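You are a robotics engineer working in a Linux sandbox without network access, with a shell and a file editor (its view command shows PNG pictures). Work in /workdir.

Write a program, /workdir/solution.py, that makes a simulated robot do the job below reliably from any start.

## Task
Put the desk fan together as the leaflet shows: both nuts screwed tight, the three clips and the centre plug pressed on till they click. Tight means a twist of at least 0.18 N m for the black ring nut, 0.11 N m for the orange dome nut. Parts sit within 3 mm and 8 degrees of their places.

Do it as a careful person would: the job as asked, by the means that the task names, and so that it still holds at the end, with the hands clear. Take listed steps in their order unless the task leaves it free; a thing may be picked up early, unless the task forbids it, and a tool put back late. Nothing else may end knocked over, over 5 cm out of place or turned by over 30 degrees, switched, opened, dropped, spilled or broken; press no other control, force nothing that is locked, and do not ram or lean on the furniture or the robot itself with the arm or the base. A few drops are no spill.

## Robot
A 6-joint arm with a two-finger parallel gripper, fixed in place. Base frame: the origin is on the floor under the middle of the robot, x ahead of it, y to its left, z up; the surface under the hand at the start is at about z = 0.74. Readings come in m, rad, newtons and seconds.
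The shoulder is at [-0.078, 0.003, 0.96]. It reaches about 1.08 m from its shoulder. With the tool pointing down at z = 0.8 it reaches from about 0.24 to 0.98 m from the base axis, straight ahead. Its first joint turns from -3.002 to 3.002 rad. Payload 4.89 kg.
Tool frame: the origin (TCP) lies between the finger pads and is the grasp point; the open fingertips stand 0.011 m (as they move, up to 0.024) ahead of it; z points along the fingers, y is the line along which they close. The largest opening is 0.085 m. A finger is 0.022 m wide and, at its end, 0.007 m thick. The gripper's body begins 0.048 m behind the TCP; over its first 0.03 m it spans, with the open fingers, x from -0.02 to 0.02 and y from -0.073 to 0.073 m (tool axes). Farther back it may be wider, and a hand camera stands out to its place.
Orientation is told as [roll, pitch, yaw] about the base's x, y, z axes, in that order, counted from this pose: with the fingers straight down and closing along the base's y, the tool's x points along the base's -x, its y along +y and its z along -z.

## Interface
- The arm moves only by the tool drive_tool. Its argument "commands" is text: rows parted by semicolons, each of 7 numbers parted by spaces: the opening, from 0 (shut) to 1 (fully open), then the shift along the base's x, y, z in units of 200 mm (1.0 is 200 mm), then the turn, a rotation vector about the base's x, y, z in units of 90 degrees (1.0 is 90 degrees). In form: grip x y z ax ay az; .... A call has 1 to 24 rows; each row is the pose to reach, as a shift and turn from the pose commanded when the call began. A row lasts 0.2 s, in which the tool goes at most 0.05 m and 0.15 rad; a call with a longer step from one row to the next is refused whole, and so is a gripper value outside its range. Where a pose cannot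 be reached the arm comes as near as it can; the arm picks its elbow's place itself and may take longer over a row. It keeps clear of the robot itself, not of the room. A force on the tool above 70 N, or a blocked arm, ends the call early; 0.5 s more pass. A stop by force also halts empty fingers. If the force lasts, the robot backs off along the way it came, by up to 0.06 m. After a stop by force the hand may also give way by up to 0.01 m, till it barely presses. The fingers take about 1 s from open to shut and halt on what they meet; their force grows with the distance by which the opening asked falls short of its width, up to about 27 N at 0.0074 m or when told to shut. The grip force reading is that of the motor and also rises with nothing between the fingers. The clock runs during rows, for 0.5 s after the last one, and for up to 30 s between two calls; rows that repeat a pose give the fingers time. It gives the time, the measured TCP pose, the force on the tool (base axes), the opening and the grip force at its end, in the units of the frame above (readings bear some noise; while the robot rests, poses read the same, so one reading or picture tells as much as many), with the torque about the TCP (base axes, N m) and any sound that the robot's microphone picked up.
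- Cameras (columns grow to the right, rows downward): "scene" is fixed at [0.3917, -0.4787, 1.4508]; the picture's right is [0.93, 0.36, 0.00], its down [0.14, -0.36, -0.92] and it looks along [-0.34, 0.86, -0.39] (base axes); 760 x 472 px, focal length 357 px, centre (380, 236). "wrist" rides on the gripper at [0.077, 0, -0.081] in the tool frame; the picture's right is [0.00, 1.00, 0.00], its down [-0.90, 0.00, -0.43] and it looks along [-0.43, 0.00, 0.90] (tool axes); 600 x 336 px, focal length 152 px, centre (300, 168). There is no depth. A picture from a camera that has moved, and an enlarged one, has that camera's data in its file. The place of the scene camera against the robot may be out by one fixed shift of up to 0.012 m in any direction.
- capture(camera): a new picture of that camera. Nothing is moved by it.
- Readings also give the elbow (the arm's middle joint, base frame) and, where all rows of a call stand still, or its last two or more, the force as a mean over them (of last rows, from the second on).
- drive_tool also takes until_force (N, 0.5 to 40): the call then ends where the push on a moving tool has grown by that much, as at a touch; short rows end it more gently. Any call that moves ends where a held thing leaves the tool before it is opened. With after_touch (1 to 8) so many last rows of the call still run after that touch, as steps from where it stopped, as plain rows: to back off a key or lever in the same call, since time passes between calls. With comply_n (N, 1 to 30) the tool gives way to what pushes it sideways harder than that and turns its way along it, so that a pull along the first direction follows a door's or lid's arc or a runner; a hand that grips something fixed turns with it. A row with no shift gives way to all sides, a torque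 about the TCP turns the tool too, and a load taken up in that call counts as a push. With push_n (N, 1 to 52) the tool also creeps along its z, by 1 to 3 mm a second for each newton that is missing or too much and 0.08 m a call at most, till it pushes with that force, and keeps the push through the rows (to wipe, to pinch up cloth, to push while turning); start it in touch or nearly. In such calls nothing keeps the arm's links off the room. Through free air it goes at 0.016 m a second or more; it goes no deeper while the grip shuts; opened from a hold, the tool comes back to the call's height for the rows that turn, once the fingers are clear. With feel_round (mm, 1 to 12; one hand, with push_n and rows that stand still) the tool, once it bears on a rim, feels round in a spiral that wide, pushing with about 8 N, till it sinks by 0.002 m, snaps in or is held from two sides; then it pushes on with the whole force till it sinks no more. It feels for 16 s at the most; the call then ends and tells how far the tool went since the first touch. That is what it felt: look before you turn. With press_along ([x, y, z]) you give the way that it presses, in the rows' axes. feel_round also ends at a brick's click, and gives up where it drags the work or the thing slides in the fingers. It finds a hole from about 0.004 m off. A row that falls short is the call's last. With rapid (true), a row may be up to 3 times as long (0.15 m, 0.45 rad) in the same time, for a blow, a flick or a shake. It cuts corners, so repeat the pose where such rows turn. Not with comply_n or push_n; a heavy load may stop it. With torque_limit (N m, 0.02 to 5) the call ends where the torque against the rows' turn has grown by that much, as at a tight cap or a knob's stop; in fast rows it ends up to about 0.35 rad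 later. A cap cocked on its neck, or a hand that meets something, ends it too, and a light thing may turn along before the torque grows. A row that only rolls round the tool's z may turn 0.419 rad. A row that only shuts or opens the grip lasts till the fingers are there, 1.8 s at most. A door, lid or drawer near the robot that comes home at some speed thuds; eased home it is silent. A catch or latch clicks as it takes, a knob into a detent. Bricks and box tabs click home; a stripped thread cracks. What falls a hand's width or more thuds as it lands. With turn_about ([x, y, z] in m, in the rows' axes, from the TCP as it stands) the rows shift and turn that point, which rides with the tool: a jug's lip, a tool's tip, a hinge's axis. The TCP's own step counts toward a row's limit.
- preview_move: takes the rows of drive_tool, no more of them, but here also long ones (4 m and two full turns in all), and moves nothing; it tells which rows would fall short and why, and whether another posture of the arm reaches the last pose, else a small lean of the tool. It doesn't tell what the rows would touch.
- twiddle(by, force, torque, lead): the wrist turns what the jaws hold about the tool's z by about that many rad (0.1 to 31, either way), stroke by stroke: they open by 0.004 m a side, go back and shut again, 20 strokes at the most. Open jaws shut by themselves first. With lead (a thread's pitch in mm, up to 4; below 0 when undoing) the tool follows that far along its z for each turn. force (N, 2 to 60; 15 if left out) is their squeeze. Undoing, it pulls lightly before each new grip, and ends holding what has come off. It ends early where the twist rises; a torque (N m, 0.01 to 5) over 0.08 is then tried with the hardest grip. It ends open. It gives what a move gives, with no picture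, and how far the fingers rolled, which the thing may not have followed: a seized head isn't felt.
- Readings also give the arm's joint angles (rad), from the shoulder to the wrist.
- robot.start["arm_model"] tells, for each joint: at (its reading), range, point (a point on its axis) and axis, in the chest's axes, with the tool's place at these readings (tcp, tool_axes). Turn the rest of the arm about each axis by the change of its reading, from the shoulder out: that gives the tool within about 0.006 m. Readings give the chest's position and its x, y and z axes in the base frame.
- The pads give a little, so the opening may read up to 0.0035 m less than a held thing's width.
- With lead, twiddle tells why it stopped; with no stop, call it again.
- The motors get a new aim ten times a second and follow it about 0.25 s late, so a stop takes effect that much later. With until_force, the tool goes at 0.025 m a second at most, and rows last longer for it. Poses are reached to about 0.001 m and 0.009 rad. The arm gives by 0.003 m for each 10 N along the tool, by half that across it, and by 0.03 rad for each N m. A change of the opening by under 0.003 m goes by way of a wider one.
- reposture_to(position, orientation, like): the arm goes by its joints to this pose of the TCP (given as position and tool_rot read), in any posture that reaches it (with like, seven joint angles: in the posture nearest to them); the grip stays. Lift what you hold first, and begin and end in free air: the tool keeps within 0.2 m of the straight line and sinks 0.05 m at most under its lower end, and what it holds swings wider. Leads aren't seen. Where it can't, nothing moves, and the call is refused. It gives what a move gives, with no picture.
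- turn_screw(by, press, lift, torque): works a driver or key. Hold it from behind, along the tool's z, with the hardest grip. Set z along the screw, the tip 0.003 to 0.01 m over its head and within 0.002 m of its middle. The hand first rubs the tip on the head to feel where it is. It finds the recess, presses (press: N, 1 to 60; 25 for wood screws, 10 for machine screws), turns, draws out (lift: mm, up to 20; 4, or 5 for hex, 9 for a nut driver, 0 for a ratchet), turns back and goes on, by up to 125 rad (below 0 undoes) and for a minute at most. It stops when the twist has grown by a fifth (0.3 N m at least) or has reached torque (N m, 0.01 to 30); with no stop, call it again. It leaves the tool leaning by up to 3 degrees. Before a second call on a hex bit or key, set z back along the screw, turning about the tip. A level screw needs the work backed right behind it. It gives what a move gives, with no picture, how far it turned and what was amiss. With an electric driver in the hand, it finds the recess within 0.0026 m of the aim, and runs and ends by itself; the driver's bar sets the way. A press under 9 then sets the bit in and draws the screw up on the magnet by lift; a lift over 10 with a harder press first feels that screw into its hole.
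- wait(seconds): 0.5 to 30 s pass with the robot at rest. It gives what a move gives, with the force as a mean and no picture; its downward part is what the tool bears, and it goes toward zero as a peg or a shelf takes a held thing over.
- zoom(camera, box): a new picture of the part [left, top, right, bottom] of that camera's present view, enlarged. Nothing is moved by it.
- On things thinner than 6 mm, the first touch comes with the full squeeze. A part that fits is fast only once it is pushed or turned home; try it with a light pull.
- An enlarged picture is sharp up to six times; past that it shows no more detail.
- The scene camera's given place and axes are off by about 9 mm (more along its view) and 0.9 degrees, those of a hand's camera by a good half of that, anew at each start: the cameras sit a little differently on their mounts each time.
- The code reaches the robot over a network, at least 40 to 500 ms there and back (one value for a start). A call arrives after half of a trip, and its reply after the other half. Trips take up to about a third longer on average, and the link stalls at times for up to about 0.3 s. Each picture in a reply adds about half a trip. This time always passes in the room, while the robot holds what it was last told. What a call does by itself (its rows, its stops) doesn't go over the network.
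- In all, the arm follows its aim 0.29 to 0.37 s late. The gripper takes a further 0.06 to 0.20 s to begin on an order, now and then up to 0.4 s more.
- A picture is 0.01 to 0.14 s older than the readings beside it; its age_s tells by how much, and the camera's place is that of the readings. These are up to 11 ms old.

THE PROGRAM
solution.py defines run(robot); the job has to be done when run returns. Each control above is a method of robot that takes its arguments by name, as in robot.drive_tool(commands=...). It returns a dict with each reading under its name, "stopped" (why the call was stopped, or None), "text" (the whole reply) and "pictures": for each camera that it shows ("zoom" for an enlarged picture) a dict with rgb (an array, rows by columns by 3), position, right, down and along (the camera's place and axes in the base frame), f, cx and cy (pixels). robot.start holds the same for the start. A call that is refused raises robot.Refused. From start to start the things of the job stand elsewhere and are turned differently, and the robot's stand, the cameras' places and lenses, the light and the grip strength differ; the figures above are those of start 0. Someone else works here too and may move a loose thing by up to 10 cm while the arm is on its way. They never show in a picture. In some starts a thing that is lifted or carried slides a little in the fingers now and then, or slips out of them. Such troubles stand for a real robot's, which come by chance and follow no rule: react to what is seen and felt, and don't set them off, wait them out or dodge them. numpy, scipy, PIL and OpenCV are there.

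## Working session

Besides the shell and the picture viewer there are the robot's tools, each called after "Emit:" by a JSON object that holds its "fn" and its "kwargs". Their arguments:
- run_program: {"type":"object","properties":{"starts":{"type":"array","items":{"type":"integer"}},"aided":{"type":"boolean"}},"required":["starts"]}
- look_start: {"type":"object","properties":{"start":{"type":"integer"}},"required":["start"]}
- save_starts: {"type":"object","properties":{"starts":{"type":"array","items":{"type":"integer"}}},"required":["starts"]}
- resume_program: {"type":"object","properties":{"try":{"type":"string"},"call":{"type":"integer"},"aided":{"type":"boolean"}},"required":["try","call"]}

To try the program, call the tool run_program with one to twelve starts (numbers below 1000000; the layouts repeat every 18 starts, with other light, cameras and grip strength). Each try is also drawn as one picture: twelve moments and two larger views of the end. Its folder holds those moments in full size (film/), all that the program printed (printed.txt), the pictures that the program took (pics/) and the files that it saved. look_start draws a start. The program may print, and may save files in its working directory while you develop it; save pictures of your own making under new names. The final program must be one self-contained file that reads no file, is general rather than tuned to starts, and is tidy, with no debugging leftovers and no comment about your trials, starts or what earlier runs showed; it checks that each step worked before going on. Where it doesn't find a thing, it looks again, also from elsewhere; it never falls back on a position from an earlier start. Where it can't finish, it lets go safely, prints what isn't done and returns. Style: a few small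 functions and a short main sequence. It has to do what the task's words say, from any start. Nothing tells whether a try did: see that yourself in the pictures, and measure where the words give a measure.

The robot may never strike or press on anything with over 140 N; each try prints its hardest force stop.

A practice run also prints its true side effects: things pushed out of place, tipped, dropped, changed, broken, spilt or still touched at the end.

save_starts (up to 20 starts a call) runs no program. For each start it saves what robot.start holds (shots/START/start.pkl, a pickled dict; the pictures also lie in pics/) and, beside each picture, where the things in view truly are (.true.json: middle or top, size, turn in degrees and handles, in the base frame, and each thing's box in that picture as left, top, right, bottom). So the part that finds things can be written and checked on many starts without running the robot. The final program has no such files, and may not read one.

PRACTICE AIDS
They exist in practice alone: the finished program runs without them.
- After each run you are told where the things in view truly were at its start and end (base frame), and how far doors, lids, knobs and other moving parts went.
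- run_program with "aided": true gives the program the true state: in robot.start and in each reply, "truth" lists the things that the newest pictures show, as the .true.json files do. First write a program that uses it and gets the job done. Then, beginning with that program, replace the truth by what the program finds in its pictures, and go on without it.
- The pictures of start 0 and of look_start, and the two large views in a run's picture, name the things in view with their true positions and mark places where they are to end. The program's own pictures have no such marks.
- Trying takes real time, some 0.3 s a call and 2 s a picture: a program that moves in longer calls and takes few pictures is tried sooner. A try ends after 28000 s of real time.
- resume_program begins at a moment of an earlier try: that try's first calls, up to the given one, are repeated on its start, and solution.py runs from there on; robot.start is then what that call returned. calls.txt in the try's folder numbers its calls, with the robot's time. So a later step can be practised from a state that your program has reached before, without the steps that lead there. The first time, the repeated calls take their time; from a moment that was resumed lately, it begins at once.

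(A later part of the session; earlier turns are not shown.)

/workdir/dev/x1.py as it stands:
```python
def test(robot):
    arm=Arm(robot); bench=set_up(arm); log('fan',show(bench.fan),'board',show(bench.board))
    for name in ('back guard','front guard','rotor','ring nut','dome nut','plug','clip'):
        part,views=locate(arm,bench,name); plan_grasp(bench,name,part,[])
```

```bash
cd /workdir; ls dev runs | head -100; wc -l dev/p*.py dev/z_debug.py dev/x1.py
```

```text
dev:
base.py
base2.py
cal7.npy
dbg.py
dbg2.py
geo1.py
geo2.py
geo3.py
geo4.py
geo5.py
geo6.py
geo7.py
layouts.pkl
mk.sh
mont.py
p1_vision.py
p2_arm.py
p3_bench.py
p4_job.py
t1.py
t2.py
t3.py
t4.py
vis.py
x0.py
x1.py
z_debug.py

runs:
002_start0
003_start0
004_start0
005_start18
005_start19
005_start20
005_start21
005_start22
005_start23
005_start24
005_start25
005_start26
006_start27
006_start28
006_start29
006_start30
006_start31
006_start32
006_start33
006_start34
006_start35
007_start0
008_start0
009_start0
010_start0
011_start0
012_start0
013_start0
014_start0
015_start0
  346 dev/p1_vision.py
  129 dev/p2_arm.py
  217 dev/p3_bench.py
  507 dev/p4_job.py
   58 dev/z_debug.py
    4 dev/x1.py
 1261 total
```

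```bash
cd /workdir; cat dev/p1_vision.py
```

```text
"""Puts the desk fan together: back guard, ring nut, rotor, dome nut, front guard, three clips, centre plug.

Every part is found by fitting its known shape to the edges in pictures of the wrist camera: where it lies,
in the fingers, and again on the fan, to check the step. Lengths are in metres, shapes in millimetres.
"""
from collections import namedtuple

import cv2
import numpy as np
from scipy.optimize import least_squares
from scipy.spatial.transform import Rotation

MM = 1e-3
X, Y, Z = np.eye(3)
rad = np.radians

# ---------------------------------------------------------------- geometry


def rot(vector):
    return cv2.Rodrigues(np.asarray(vector, float))[0]


def rotvec(matrix):
    return Rotation.from_matrix(matrix).as_rotvec()


def unit(v):
    return v / np.maximum(np.linalg.norm(v, axis=-1, keepdims=True), 1e-12)


def wrap(angle, period=2 * np.pi):
    return (angle + period / 2) % period - period / 2


def heading(angle):
    return np.stack([np.cos(angle), np.sin(angle), 0 * angle], -1)


def bearing(v):
    return np.arctan2(v[1], v[0])


def between(a, b):
    return np.arccos(np.clip(a @ b, -1, 1))


def swing(a, b):
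    """The shortest rotation that takes direction a to direction b."""
    normal = np.cross(a, b)
    return rot(between(a, b) * unit(normal if np.linalg.norm(normal) > 1e-9 else np.cross(a, X + 0.3 * Y)))


class Pose(namedtuple("Pose", "p R")):
    """A position and a rotation. A part has its origin in the middle of its underside and its axis along z."""

    def __matmul__(self, other):
        return Pose(self.p + self.R @ other.p, self.R @ other.R)

    def inverse(self):
        return Pose(-self.p @ self.R, self.R.T)

    def at(self, points):
        return self.p + points @ self.R.T

    def local(self, points):
        return (points - self.p) @ self.R

    def shifted(self, shift):
        return Pose(self.p + shift, self.R)

    def turned(self, turn, pivot):
        return Pose(pivot + turn @ (self.p - pivot), turn @ self.R)

    @property
    def axis(self):
        return self.R[:, 2]

    @property
    def yaw(self):
        return bearing((swing(self.axis, Z) @ self.R)[:, 0])


def upright(position, yaw=0.0):
    return Pose(np.asarray(position, float), rot(yaw * Z))


# ---------------------------------------------------------------- the shapes of the parts


def outline(corners, step, closed=True, facing=Z):
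    """Points, tangents and outward directions along a polygon that has the material on its left."""
    corners = np.asarray(corners, float)
    points, tangents = [], []
    for a, b in zip(corners if closed else corners[:-1], np.roll(corners, -1, 0)):
        count = max(1, round(np.linalg.norm(b - a) / step))
        points += [a + (b - a) * (i + 0.5) / count for i in range(count)]
        tangents += [unit(b - a)] * count
    return np.stack([np.array(points) * MM, tangents, np.cross(tangents, facing)])


def circle(radius, z, count, x=0.0, span=(0, 360)):
    """Like outline, for a circle; a falling span makes it the edge of a hole."""
    e = heading(rad(span[0] + (span[1] - span[0]) * (np.arange(count) + 0.5) / count))
    sense = np.sign(span[1] - span[0])
    return np.stack([(radius * e + [x, 0, z]) * MM, sense * np.cross(Z, e), sense * e])


def repeated(curves, times):
    return [curve @ rot(2 * np.pi * k / times * Z).T for curve in curves for k in range(times)]


class Shape:
    """Turned solids, each a profile of (radius, height, is a sharp corner), and further drawn edges."""

    def __init__(self, colour, radius, height, solids=(), curves=(), creases=(), symmetry=0, step=2.0):
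        self.colour, self.symmetry, self.step = colour, symmetry, step * MM
        self.radius, self.height, self.middle = radius * MM, height * MM, height * MM / 2 * Z
        self.solids = [np.array(solid, float) * [MM, MM, 1] for solid in solids]
        self.drawn = [(curve, True) for curve in curves] + [(curve, False) for curve in creases]
        self.section = np.zeros((4 * 90, 4 * 110), np.uint8)
        for solid in solids:
            cv2.fillPoly(self.section, [np.round(4 * np.array(solid)[:, :2]).astype(np.int32) + [0, 4]], 1)
        self.section = cv2.erode(self.section, np.ones((3, 3), np.uint8))

    def holds(self, points):
        column = np.minimum(np.hypot(points[..., 0], points[..., 1]) * 4000 + 0.5, self.section.shape[1] - 1)
        row = np.clip(points[..., 2] * 4000 + 4.5, 0, self.section.shape[0] - 1)
        return self.section[row.astype(int), column.astype(int)] > 0

    def turned_edges(self, solid, eye):
        """The corners and side lines of one solid that show from the eye; yields (curve, is silhouette)."""
        side = np.roll(solid[:, :2], -1, 0) - solid[:, :2]
        normal = unit(side[:, ::-1] * [1, -1])
        for i, (r, z, sharp) in enumerate(solid):
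            if r == 0:
                continue
            e = heading(np.linspace(0, 2 * np.pi, max(16, int(2 * np.pi * r / self.step)), endpoint=False))
            before, after = (n[0] * (e @ eye - r) + n[1] * (eye[2] - z) > 0 for n in normal[[i - 1, i]])
            out = normal[i - 1] + normal[i]
            corner = np.stack([r * e + z * Z, e[:, [1, 0, 2]] * [-1, 1, 0], out[0] * e + out[1] * Z])
            if side[i - 1] @ normal[i] < 0 or side[i] @ normal[i - 1] < 0:
                yield corner[:, before != after], True
            if sharp:
                yield corner[:, before & after], False
            count = int(np.linalg.norm(side[i]) / self.step + 0.4)
            cosine = (r - normal[i, 1] * (eye[2] - z) / max(normal[i, 0], 1e-6)) / (np.hypot(*eye[:2]) + 1e-9)
            if normal[i, 0] > 0.2 and count and abs(cosine) < 1:
                for e in heading(bearing(eye) + np.arccos(cosine) * np.array([1, -1])):
                    along = side[i, 0] * e + side[i, 1] * Z
                    points = r * e + z * Z + np.outer((np.arange(count) + 0.5) / count, along)
                    yield np.stack(np.broadcast_arrays(points, unit(along), normal[i, 0] * e + normal[i, 1] * Z)), True

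    def edges(self, eye):
        """Points, tangents, outward directions and silhouette flags of all that the part does not hide itself."""
        found = self.drawn + [edge for solid in self.solids for edge in self.turned_edges(solid, eye)]
        curve = np.concatenate([c for c, _ in found], 1)
        silhouette = np.concatenate([np.full(c.shape[1], flag) for c, flag in found])
        march = np.arange(1.0, min(2200 * self.radius, 80), 1.5)[:, None, None] * MM
        seen = ~self.holds(curve[0] + march * unit(eye - curve[0])).any(0)
        return (*curve[:, seen], silhouette[seen])


SLOT = [(31, 3.1, 3), (37, 3.1, 3), (38.5, 1.6, 3), (38.5, -1.6, 3), (37, -3.1, 3), (31, -3.1, 3), (29.5, -1.6, 3),
        (29.5, 1.6, 3)]
BLADE = [(19, -11.5, 4), (28, -16.3, 4.2), (41.3, -21.3, 3.5), (54.4, -23.1, 4.5), (65.1, -6.8, 7.1), (69.5, 6.1, 10.3),
         (63.4, 21.7, 13), (49.2, 30.9, 18.6), (41.9, 20.2, 17), (31.4, 11.6, 17.2), (21.7, 7.2, 17.1)]
TAB = [(87, -8.1, 40), (104.5, -8.1, 40), (104.5, 8.1, 40), (87, 8.1, 40)]
SHAPES = {
    "motor": Shape("teal", 41, 12, symmetry=1, curves=[
        circle(41, 0, 80, span=(22, 338)), circle(14.05, 12, 30, span=(360, 0)),
        outline([(50, -13, -13), (95, -13, -13)], 5, False), outline([(95, 13, -13), (50, 13, -13)], 5, False)]),
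    "board": Shape("orange", 440, 0, curves=[
        outline([(-125, -440, -62), (195, -440, -62), (195, 440, -62), (-125, 440, -62)], 20)]),
    "back guard": Shape("white", 85.5, 40, symmetry=3, step=7, solids=[
        [(14.65, 0, 0), (42, 0, 0), (42, 3, 1), (14.65, 3, 1)],
        [(82.3, 28, 0), (85.4, 28, 0), (85.4, 40, 1), (82.3, 40, 1)]],
        curves=[circle(14.65, 3, 16, span=(360, 0))] + repeated([outline(SLOT, 2), outline(TAB, 3, False)], 3)),
    "front guard": Shape("white", 85.5, 44, symmetry=3, step=7, solids=[
        [(82.4, 0, 0), (85.5, 0, 0), (85.5, 10, 0), (82.4, 10, 0)],
        [(0, 33, 0), (21.4, 33, 0), (21.4, 43.1, 0), (0, 43.1, 0)]],
        curves=[circle(21.4, 43.1, 40), circle(5.2, 42.5, 16, span=(360, 0))]
        + repeated([circle(8, 4, 12, 96.5, (-130, 130)), circle(3.6, 4, 8, 96.5, (360, 0))], 3)),
    "rotor": Shape("blue", 69, 26, symmetry=5, curves=repeated([outline(BLADE, 6, False, unit(Z - 0.5 * Y))], 5),
                   creases=[circle(18.9, 25.6, 60), circle(4.25, 26, 24)]),
    "ring nut": Shape("black", 23, 14, step=3, solids=[
        [(14.45, 0, 1), (22.9, 0.4, 0), (22.7, 12.6, 0), (21.2, 13.8, 0), (14.4, 13.8, 1)]]),
    "dome nut": Shape("orange", 14, 17, step=2, solids=[
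        [(0, 12, 0), (4.3, 12, 0), (4.3, 0, 1), (13.8, 0.2, 0), (13.7, 11.7, 0), (11.4, 13.8, 0), (6, 16.2, 0),
         (0, 17, 0)]]),
    "clip": Shape("teal", 7.2, 16, step=1.2, solids=[
        [(0, 12, 0), (3.2, 12, 0), (3.2, 0, 1), (7.15, 0, 0), (7.15, 12.2, 0), (6.1, 14.4, 1), (0, 16, 0)]]),
    "plug": Shape("teal", 19.5, 22, step=2.5, solids=[
        [(0, 0, 0), (4, 0, 0), (4.9, 9.9, 0), (19.4, 9.9, 0), (19.4, 17.8, 1), (12, 21, 0), (0, 22, 0)]]),
}

# ---------------------------------------------------------------- pictures

DOWN = np.diag([-1.0, 1.0, -1.0])
CAMERA = Pose(np.array([0.077, 0, -0.0814]), np.array([[0, 1, 0], [-0.9027, 0, -0.4303], [-0.4303, 0, 0.9027]]).T)


def fingertip(width):
    """How far the fingertips stand ahead of the TCP."""
    return np.interp(width, [0.02, 0.043, 0.065, 0.085], [0.0238, 0.0221, 0.018, 0.011])


class View:
    """A picture and its camera. mount corrects how the camera sits; balance evens out the colour cast."""

    def __init__(self, picture, mount=np.zeros(6), balance=np.zeros(3), width=None):
        self.given = Pose(np.array(picture["position"]), np.array([picture[k] for k in ("right", "down", "along")]).T)
        self.tool, self.width = self.given @ CAMERA.inverse(), width
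        self.f, self.centre = picture["f"], np.array([picture["cx"], picture["cy"]]) - 0.5
        self.rgb, self.balance, self.maps = picture["rgb"].astype(np.float32), balance, {}
        self.remount(mount)

    def remount(self, mount):
        self.camera = self.given @ Pose(mount[:3], rot(mount[3:]))

    def project(self, points):
        q = self.camera.local(points)
        return self.centre + self.f * q[..., :2] / np.maximum(q[..., 2:], 1e-3)

    def shows(self, points, margin=3):
        """Whether points are in the picture and not behind the fingers."""
        u = self.project(points)
        seen = ((u > margin) & (u < np.array(self.rgb.shape[1::-1]) - margin)).all(-1)
        if self.width is None:
            return seen
        q, eye, tip = self.tool.local(points), self.tool.local(self.camera.p), fingertip(self.width)
        for x in (0.012, 0.0, -0.012):
            share = (x - eye[0]) / np.minimum(q[..., 0] - eye[0], -1e-6)
            gap = np.abs(eye[1] + share * (q[..., 1] - eye[1])) - self.width / 2
            back = tip - eye[2] - share * (q[..., 2] - eye[2])
            finger = (back > -MM) & (gap > 0.3 * MM) & (gap < 0.016) | (back > 0.026) & (gap > 0) | (back > 0.065)
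            seen &= ~(finger & (share < 1))
        return seen

    def map(self, colour, blur):
        """How much each pixel has the colour, in units of a clear difference; for None, the picture itself."""
        key = colour, round(2 * np.log2(blur))
        if key not in self.maps:
            r, g, b = np.moveaxis(np.log(cv2.GaussianBlur(self.rgb, (0, 0), 0.6) + 12) - self.balance, 2, 0)
            image = {
                None: lambda: 14 * np.sqrt(self.rgb + 12),
                "teal": lambda: np.clip(np.minimum(g, b) - r - 2 * np.maximum(b - g - 0.1, 0), 0, 0.35) / 0.15,
                "blue": lambda: np.clip(np.minimum(b - g, 0.6 * (b - r)), 0.03, 0.25) / 0.1,
                "orange": lambda: np.clip(np.minimum(r - g, 0.7 * (r - b)), 0.15, 0.8) / 0.12,
                "white": lambda: np.minimum(np.minimum(r, g), b) / 0.25,
                "black": lambda: -np.maximum(np.maximum(r, g), b) / 0.35}[colour]()
            self.maps[key] = cv2.GaussianBlur(image.astype(np.float32), (0, 0), 2 ** (key[1] / 2))
        return self.maps[key]

    def sample(self, image, pixels):
        pixels = pixels.astype(np.float32)
        return cv2.remap(image, pixels[..., 0], pixels[..., 1], cv2.INTER_LINEAR, borderMode=cv2.BORDER_REPLICATE)


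Edges = namedtuple("Edges", "view points normals pixels strength grain")


def find_edges(view, shape, pose, reach):
    """Looks for each edge of a shape within reach of where the pose puts it. No reach means a close look."""
    points, tangents, outward, silhouette = shape.edges(pose.local(view.camera.p))
    keep = view.shows(pose.at(points)) & (silhouette | (not reach))
    points, tangents, outward, silhouette = points[keep], tangents[keep], outward[keep], silhouette[keep]
    if len(points) < 8:
        return None
    u = view.project(pose.at(points))
    normals = unit((view.project(pose.at(points + 1e-4 * tangents)) - u)[:, ::-1] * [1, -1])
    normals *= np.sign(((view.project(pose.at(points + 1e-4 * outward)) - u) * normals).sum(1))[:, None]
    scale = view.f / view.camera.local(pose.p)[2]
    grain = max(1.0, 0.25 * MM * scale)
    step = max(0.5 * grain, reach * scale / 7)
    offsets = step * np.arange(-10, 11)
    line = u[:, None] + offsets[:, None] * normals[:, None]
    level = view.sample(view.map(shape.colour, max(0.6, 0.6 * step)), line)
    if reach:
        response = np.maximum(level[:, 2:-4] - level[:, 4:-2], 0) * 1.5
    else:
        colours = view.sample(view.map(None, 0.7 * grain), line)
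        response = np.linalg.norm(colours[:, 2:-4] - colours[:, 4:-2], axis=2) / 5
        response *= np.where(silhouette[:, None], np.clip(level[:, :-6] - level[:, 6:] + 0.3, 0.05, 1), 1)
    rows, offsets = np.arange(len(u)), offsets[3:-3]
    best = np.argmax((np.sqrt(response) * np.exp(-0.25 * (offsets / offsets[-1]) ** 2))[:, 1:-1], 1) + 1
    a, b, c = (response[rows, best + k] for k in (-1, 0, 1))
    offset = offsets[best] + step * np.clip(0.5 * (a - c) / np.minimum(a - 2 * b + c, -1e-6), -1, 1)
    strength = np.clip(1.5 * b - 0.4, 0, 1) * (b >= a) * (b >= c)
    return Edges(view, points, normals, u + offset[:, None] * normals, strength, grain)


def misses(edges, pose):
    return ((edges.view.project(pose.at(edges.points)) - edges.pixels) * edges.normals).sum(1)


def agreement(edges, pose):
    """The share of a shape's edges that the picture shows where the pose puts them."""
    return 0.0 if edges is None else np.mean(edges.strength / (1 + (misses(edges, pose) / 1.5 / edges.grain) ** 4))


def refine(views, shape, guess, spread, reaches):
    """Pulls a guessed pose onto the edges. spread is a 6 x 6 covariance: how far it may shift and turn."""
    pose, stiffness = guess, np.linalg.inv(spread)
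    for reach in reaches:
        found = [e for e in (find_edges(view, shape, pose, reach) for view in views) if e]
        for narrowing in (1.0, 0.6, 0.4):
            middle = pose.at(shape.middle)
            hessian = stiffness.copy()
            gradient = stiffness @ np.r_[middle - guess.at(shape.middle), cv2.Rodrigues(pose.R @ guess.R.T)[0][:, 0]]
            for edges in found:
                view, points, miss = edges.view, pose.at(edges.points), misses(edges, pose)
                q = view.camera.local(points)
                pull = np.c_[edges.normals, -(edges.normals * q[:, :2]).sum(1) / q[:, 2]] @ view.camera.R.T
                jacobian = np.c_[pull, np.cross(points - middle, pull)] * view.f / q[:, 2:]
                scale = narrowing * max(2 * edges.grain, 0.6 * reach * view.f / q[:, 2].mean())
                weight = edges.strength / (scale ** 2 + miss ** 2)
                hessian += jacobian.T @ (weight[:, None] * jacobian)
                gradient += jacobian.T @ (weight * miss)
            change = -np.linalg.solve(hessian, gradient)
            pose = pose.turned(rot(change[3:]), middle).shifted(change[:3])
    return pose


Fit = namedtuple("Fit", "score pose")


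def score(views, shape, pose):
    return [agreement(find_edges(view, shape, pose, 0), pose) for view in views]


def fit(views, shape, guesses, spread, reach):
    """The best of the guesses after refining. Its score is that of the picture that agrees least."""
    fits = []
    for guess in guesses:
        pose = refine(views, shape, guess, spread, (reach, reach / 2, reach / 4, 0, 0))
        fits.append((score(views, shape, pose), pose))
    scores, pose = max(fits, key=lambda f: sum(f[0]))
    pose = refine(views, shape, pose, spread, (0, 0))
    return Fit(min(score(views, shape, pose)), pose)


def spread_of(shifts, turns, axes=np.eye(3)):
    """A covariance from deviations along (mm) and about (degrees) three axes."""
    frame = np.kron(np.eye(2), axes)
    return frame @ np.diag(np.r_[np.ones(3) * shifts * MM, rad(np.ones(3) * turns)] ** 2) @ frame.T
```

```bash
cd /workdir; cat dev/p2_arm.py dev/p3_bench.py
```

```text
# ---------------------------------------------------------------- the arm

SHOULDER = np.array([0.06, 0.0, 0.96])


def azimuth(point):
    """The angle of the first joint that puts the wrist over a point."""
    away = (point - SHOULDER)[:2]
    return bearing(away) - np.arcsin(0.134 / max(0.2, np.linalg.norm(away)))


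def posture(tool):
    """How far the arm is stretched, how its last joint stands, and where the housings at the forearm's end are."""
    wrist = tool.at(-0.242 * Z)
    across = heading(azimuth(wrist) + np.pi / 2)
    out = unit(np.cross(tool.axis, across))
    housing = wrist - 0.1 * out
    stretch = np.linalg.norm(np.cross(housing - SHOULDER, across))
    return stretch, np.arctan2(tool.R[:, 1] @ out, -tool.R[:, 0] @ out), [housing, housing - 0.13 * across]


def reachable(tool):
    stretch, roll, _ = posture(tool)
    return stretch < 0.8 and abs(roll) < 2.9


def drawn_in(tool):
    """The pose, moved toward the robot till it is within reach."""
    while posture(tool)[0] > 0.805:
        tool = tool.shifted(0.005 * unit(SHOULDER - tool.at(-0.242 * Z)))
    return tool


def hand(position, yaw, lean=np.zeros(3)):
    """A tool pose with the fingers down, then tipped by the rotation vector lean. The camera is opposite the yaw."""
    return Pose(np.asarray(position, float), rot(lean) @ rot(yaw * Z) @ DOWN)


def coordinates(tool):
    """Position, lean and yaw of a tool pose, such that blending them keeps the last joint in its range."""
    lean, near = swing(Z, -tool.axis), azimuth(tool.at(-0.242 * Z)) - posture(tool)[1]
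    return np.r_[tool.p, rotvec(lean)[:2], near + wrap(bearing((lean.T @ tool.R @ DOWN)[:, 0]) - near)]


def path(stations, step=0.045, turn=0.14):
    """Tool poses from the first station through the others, at most step metres and turn radians apart."""
    stations, poses = [coordinates(station) for station in stations], []
    for here, there in zip(stations, stations[1:]):
        count = int(max(np.linalg.norm((there - here)[:3]) / step, np.linalg.norm((there - here)[3:]) / turn)) + 1
        poses += [hand(c[:3], c[5], np.r_[c[3:5], 0]) for c in np.linspace(here, there, count + 1)[1:]]
    return poses


def gripper_balls(width):
    """Centres in the tool frame, and radii, of balls that outline the fingers, gripper, camera and wrist."""
    tip, balls = fingertip(width), []
    for back, half, outward in ((0, 11, (0, 7)), (9, 11, (9,)), (19, 11, (14,)), (33, 13, (19,)), (46, 19, (30,))):
        balls += [(x * MM, side * (width / 2 + y * MM), tip - back * MM, 0)
                  for x in np.linspace(-half, half, 4) for y in outward for side in (1, -1)]
    balls += [(x, y, z, 0.012) for x in (-0.009, 0.009) for y in (-0.058, -0.03, 0.03, 0.058) for z in (-0.056, -0.075)]
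    balls += [(0, 0, -z, radius) for z, radius in ((0.095, 0.04), (0.13, 0.042), (0.18, 0.045), (0.242, 0.06))]
    balls += [(0.08, y, -0.088, 0.024) for y in (-0.012, 0.012)]
    return np.array(balls)


class Arm:
    """Motion and pictures. Moves count from the measured pose, which takes out the arm's small errors."""

    def __init__(self, robot):
        self.robot, self.opening, self.mount, self.balance = robot, 1.0, np.zeros(6), np.zeros(3)
        self.held, self.grip, self.snaps = None, None, 0
        self.note(robot.start)

    def note(self, reply):
        self.pose = Pose(np.array(reply["position"]), Rotation.from_euler("xyz", reply["tool_rot"]).as_matrix() @ DOWN)
        self.width, self.stopped, self.text = reply["gripper_width"], reply["stopped"], reply["text"]
        self.snaps += "snap" in self.text

    def rows(self, poses, **options):
        for first in range(0, len(poses), 24):
            origin = poses[first - 1] if first else self.pose
            rows = [np.r_[self.opening, (pose.p - origin.p) / 0.2, rotvec(pose.R @ origin.R.T) / (np.pi / 2)]
                    for pose in poses[first:first + 24]]
            commands = "; ".join(" ".join(f"{x:.6f}" for x in row) for row in rows)
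            self.note(self.robot.drive_tool(commands=commands, **options))
            if self.stopped:
                break

    def move(self, *goals, step=0.045, turn=0.14):
        self.rows(path([self.pose, *goals, goals[-1]], step, turn))

    def probe(self, goal, force, step=2 * MM):
        """Goes slowly toward the goal; tells whether a push of that force stopped it."""
        self.rows(path([self.pose, goal], step), until_force=force)
        return bool(self.stopped)

    def settle(self, goal, points, tolerance):
        """Corrects the pose till these points of the tool frame are where the goal puts them."""
        for _ in range(4):
            errors = goal.at(points) - self.pose.at(points)
            if np.linalg.norm(errors * [1, 1, 0.3], axis=1).max() < tolerance:
                break
            turned = self.pose.turned(rot(0.7 * rotvec(goal.R @ self.pose.R.T)), self.pose.at(points).mean(0))
            self.rows([turned.shifted(0.7 * errors.mean(0))])

    def roll(self, angle, advance=0.0, **options):
        """Turns the tool about its own axis."""
        shares = np.linspace(0, 1, int(abs(angle) / 0.4) + 2)[1:]
        self.rows([self.pose @ upright(share * advance * Z, share * angle) for share in shares], **options)

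    def set_opening(self, width):
        self.opening = np.interp(width, [0, 0.0165, 0.0431, 0.0852], [0, 0.2, 0.5, 1])

    def fingers(self, width):
        self.set_opening(width)
        self.rows([self.pose])

    def look(self, point=None, size=None):
        """A picture of the wrist camera: all it sees, or enlarged on a thing of this size at this point."""
        if point is None:
            picture = self.robot.capture(camera="wrist")["pictures"]["wrist"]
        else:
            q = (self.pose @ CAMERA).local(point)
            half = np.clip(76 * size / q[2], 28, 167) * np.array([600 / 336, 1])
            middle = np.clip([300, 168] + 152 * q[:2] / q[2], half, [600, 336] - half)
            box = [float(x) for x in np.r_[middle - half, middle + half]]
            picture = self.robot.zoom(camera="wrist", box=box)["pictures"]["zoom"]
        return View(picture, self.mount, self.balance, self.width)

# ---------------------------------------------------------------- what is known of the bench

# guide: the thing that a part is lined up on. width, waist: where the fingers take it. Its heights over the motor's
# face: entry, where it needs aim; rest, where a light push brings it at least; seat, where it is home.
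# tiers: the rings that it fills (inner and outer radius, bottom, top).
Part = namedtuple("Part", "guide width waist entry rest seat tiers")
PARTS = {name: Part(guide, *(np.multiply(size, MM) for size in sizes)) for name, (guide, *sizes) in {
    "back guard": ("motor", 3, 31, 14.5, 1.5, 0, [(0, 55, 0, 6), (55, 75, 3, 18), (75, 86, 15, 40)]),
    "ring nut": ("back guard", 43.5, 9, 14.5, 11.3, 3, [(0, 23, 0, 14)]),
    "rotor": ("ring nut", 37, 23.5, 59, 27, 24.2, [(0, 19, 0, 26), (0, 69, 0, 18)]),
    "dome nut": ("rotor", 28, 7.5, 59, 56.8, 50, [(0, 14, 0, 17)]),
    "front guard": ("back guard", 43, 39.5, 55, 42, 40, [(0, 21.5, 0, 44), (0, 72, 0, 34), (0, 86, 0, 20)]),
    "clip": ("front guard", 14.3, 8.5, 55, 50, 44.6, [(0, 7.5, 0, 16)]),
    "plug": ("front guard", 39, 15, 83.5, 80, 74.3, [(0, 19.5, 0, 22)])}.items()}
THREADS = {"ring nut": (1.5 * MM, 0.26), "dome nut": (1.25 * MM, 0.17)}  # pitch, and the twist to tighten it with
TABLE, BOARD = -0.074, -0.062
STUDS = 0.0965 * heading(rad([0, 120, 240]))

# An obstacle below a pose: a rectangle of half sides hx and hy, grown by outer and hollowed by inner.
Block = namedtuple("Block", "pose hx hy outer inner depth", defaults=(0, 0, 0, -1, 1))


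def box(frame, x, y, top):
    return Block(frame @ upright([np.mean(x), np.mean(y), top]), np.ptp(x) / 2, np.ptp(y) / 2)


def blocks_of(name, pose):
    blocks = [Block(pose @ upright(top * Z), outer=outer, inner=inner or -1, depth=top - bottom)
              for inner, outer, bottom, top in PARTS[name].tiers]
    if name == "back guard":
        blocks += [Block(pose @ upright(stud + 0.055 * Z), outer=0.01, depth=0.02) for stud in STUDS]
    return blocks


def gap(blocks, points):
    """How far each point is from the nearest block; negative inside."""
    nearest = np.full(points.shape[:-1], np.inf)
    for block in blocks:
        x, y, z = np.moveaxis(block.pose.local(points), -1, 0)
        x, y = np.abs(x) - block.hx, np.abs(y) - block.hy
        aside = np.sqrt(np.maximum(x, 0) ** 2 + np.maximum(y, 0) ** 2) + np.minimum(np.maximum(x, y), 0)
        aside, over = np.maximum(aside - block.outer, block.inner - aside), np.maximum(z, -z - block.depth)
        nearest = np.minimum(nearest, np.maximum(np.maximum(aside, over), 0.7 * (aside + over)))
    return nearest


def outline_balls(name, pose):
    """Points round the edges of a part, in the form of gripper_balls."""
    around = heading(rad(np.arange(0, 360, 20)))
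    points = [radius * around + z * Z for _, radius, *heights in PARTS[name].tiers for z in heights]
    return np.pad(pose.at(np.concatenate(points)), ((0, 0), (0, 1)))


def room(blocks, tools, balls):
    """For each tool pose, the least distance between the blocks and the balls that the tool carries."""
    points = np.array([tool.at(balls[:, :3]) for tool in tools])
    return (gap(blocks, points) - balls[:, 3]).min(1)


def arm_room(blocks, tools):
    """The same for the housings at the end of the forearm."""
    return gap(blocks, np.array([posture(tool)[2] for tool in tools])).min(1) - 0.065


def shortfall(distance, wish):
    return np.maximum(1 - distance / wish, 0)


def hidden(blocks, eye, points):
    """Whether blocks stand between points and an eye above them."""
    rise = (eye - points) / (eye - points)[..., 2:]
    return np.any([gap(blocks, points + height * rise) < 0.004 for height in np.arange(0, 0.14, 0.015)], 0)


CELL = 2.5 * MM
Spot = namedtuple("Spot", "strength p")
# Seen from above: the ring that a thing fills with its colour, and one that it leaves free (radii in millimetres).
RINGS = {"motor": (18, 38, 50, 66), "back guard": (22, 38, 52, 76), "ring nut": (14, 22, 29, 37),
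         "rotor": (0, 58, 76, 90), "dome nut": (0, 11, 21, 29), "front guard": (26, 74, 98, 118),
         "clip": (0, 5, 14, 20), "plug": (0, 16, 28, 36)}


def grid_about(point, reach):
    x, y = np.mgrid[-reach:reach:CELL, -reach:reach:CELL]
    return point + np.stack([x, y, 0 * x], -1)


def ring_sum(image, inner, outer):
    cells = int(outer * MM / CELL)
    distance = np.hypot(*np.mgrid[-cells:cells + 1, -cells:cells + 1]) * CELL / MM
    kernel = ((distance >= inner) & (distance <= outer)).astype(np.float32)
    return cv2.filter2D(image.astype(np.float32), -1, kernel / kernel.sum(), borderType=cv2.BORDER_CONSTANT) + 1e-4


def shrunk(image, cells):
    return cv2.erode(image.astype(np.float32), np.ones((2 * cells + 1,) * 2, np.uint8))


def find_spots(view, name, grid, seen):
    """The places on a grid of points where the picture looks like the thing, and the cells where that could be told."""
    level = view.sample(view.map(SHAPES[name].colour, 0.6), view.project(grid))
    if name == "back guard":
        level = shrunk(level, 2)
    if name == "front guard":
        level = 5 * np.abs(level - cv2.GaussianBlur(level, (0, 0), 1.6))
    (inside, filled), (outside, free, square) = ([ring_sum(seen * level ** power, *radii) for power in range(count)]
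                                                 for radii, count in ((RINGS[name][:2], 2), (RINGS[name][2:], 3)))
    told = (inside > (0.65 if RINGS[name][1] > 50 else 0.9)) & (outside > 0.4)
    patchy = np.sqrt(np.abs(square / outside - (free / outside) ** 2))
    heat, inner, spots = told * (filled / inside - free / outside - 0.5 * patchy), shrunk(told, 1), []
    while len(spots) < 6 and heat.max() > 0.25:
        row, column = np.unravel_index(heat.argmax(), heat.shape)
        spots += [Spot(heat[row, column], grid[row, column])] * int(inner[row, column])
        cv2.circle(heat, (int(column), int(row)), int(2.2 * SHAPES[name].radius / CELL), 0, -1)
    return spots, told


class Bench:
    """The board, the fan as far as it is built, and where loose parts were last seen.

    The frames of board and fan have their origin in the middle of the motor's face and x toward the fan's foot.
    """

    def __init__(self, fan):
        self.board = self.fan = fan
        self.built, self.spots = [], {name: [] for name in PARTS}

    def floor(self):
        return [box(self.board, (-2, 2), (-2, 2), TABLE), box(self.board, (-0.125, 0.195), (-0.44, 0.44), BOARD)]

    def body(self):
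        discs = [Block(self.board @ upright(top * Z), outer=radius)
                 for radius, top in ((0.054, -0.05), (0.045, 0), (0.014, 0.015), (0.005, 0.059))]
        return discs + [box(self.board, (0.04, 0.115), (-0.04, 0.04), -0.008),
                        box(self.board, (0.115, 0.143), (-0.053, 0.053), 0.043)]

    def backdrop(self):
        """The leaflet, the cloths beside it and the wall."""
        return [Block(self.board @ Pose(np.array([0.312, 0, 0.059]), rot(rad(-54) * Y)), 0.165, 0.21),
                box(self.board, (0.21, 0.5), (0.22, 0.8), -0.01), box(self.board, (0.21, 0.5), (-0.8, -0.22), -0.01),
                box(self.board, (0.41, 2), (-2, 2), 0.9)]

    def mounted(self):
        return [block for part in self.built for block in blocks_of(*part)]

    def top(self):
        """The height of the fan's highest point over the motor's face."""
        return max([0.059] + [PARTS[name].seat + SHAPES[name].height for name, _ in self.built])

    def fixed(self):
        wooden_block = box(self.board, (-0.016, 0.016), (-0.4, -0.36), BOARD + 0.013)
        return self.body() + self.backdrop() + self.mounted() + [wooden_block]

    def wanted(self, name):
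        return (3 if name == "clip" else 1) - [built for built, _ in self.built].count(name)

    def loose(self, but, near):
        """The loose parts as obstacles, without the one of that name which is nearest to a point."""
        blocks = []
        for name in PARTS:
            spots = sorted(self.spots[name][:self.wanted(name)], key=lambda spot: np.linalg.norm(spot.p - near))
            for spot in spots[name == but:]:
                blocks += blocks_of(name, upright(self.ground(spot.p) + 3 * MM * Z))
        return blocks

    def forget(self, name, point):
        near = SHAPES[name].radius + 0.01
        self.spots[name] = [spot for spot in self.spots[name] if np.linalg.norm((spot.p - point)[:2]) > near]

    def expect(self, name, point):
        self.forget(name, point)
        self.spots[name].insert(0, Spot(9.0, point))

    def places(self, name):
        """The poses in which a part would be home, for each way that it may be turned."""
        home = self.fan @ upright(PARTS[name].seat * Z)
        if name == "clip":
            home = self.fan @ upright(-STUDS[-self.wanted(name)] + PARTS[name].seat * Z)
        turns = np.arange(60, 360, 120) if "guard" in name else np.arange(0, 360, 10)
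        return [home @ upright(0 * Z, turn) for turn in rad(turns)]

    def ground(self, points):
        """The points, brought down on to the table or the board."""
        low = points * [1, 1, 0] + (self.board.p[2] + TABLE) * Z
        return low + (BOARD - TABLE) * (gap(self.floor()[1:], low) < 0)[..., None] * Z

    def update(self, view):
        """Replaces the spots in the part of the bench that a wide picture shows well."""
        eye = view.camera.p
        ground = self.ground(grid_about(eye, 1.2 * (eye - self.board.p - BOARD * Z)[2]))
        seen = (unit(eye - ground)[..., 2] > 0.64) & view.shows(ground + 0.01 * Z)
        seen &= gap(self.backdrop(), ground) > 0.005
        seen[seen] = ~hidden(self.body(), eye, ground[seen] + 0.01 * Z)
        for name in filter(self.wanted, ("plug", *list(PARTS)[:-1])):
            grid = ground + min(SHAPES[name].height / 2, 0.005 if name == "back guard" else 1) * Z
            spots, told = find_spots(view, name, grid, shrunk(seen, 1))
            covered = grid[shrunk(told & ~self.shaded(eye, grid), 5) > 0][:, :2]
            kept = [s for s in self.spots[name] if not (np.abs(covered - s.p[:2]).max(1) < CELL).any()]
            self.spots[name] = self.distinct(name, spots, kept)

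    def shaded(self, eye, grid):
        """Whether the mounted guard may cover points."""
        level = grid + (eye - grid) * (self.fan.p[2] + 0.03 - grid[..., 2:]) / (eye - grid)[..., 2:]
        return bool(self.built) & (np.linalg.norm((level - self.fan.p)[..., :2], axis=-1) < 0.11)

    def distinct(self, name, new, old):
        """The spots, strongest first, without those that repeat another or are some other thing of that colour."""
        rival = {"clip": "plug", "front guard": "back guard"}.get(name)
        taken = [(pose.p, other) for other, pose in self.built if other in (name, rival)]
        taken += [(spot.p, rival) for spot in self.spots[rival][:self.wanted(rival)]] if rival else []
        kept = []
        for spot in new + old:
            if all(np.linalg.norm((spot.p - p)[:2]) > SHAPES[other].radius + 0.007 for p, other in taken):
                kept.append(spot)
                taken.append((spot.p, name))
        return sorted(kept, key=lambda spot: -spot.strength)
```

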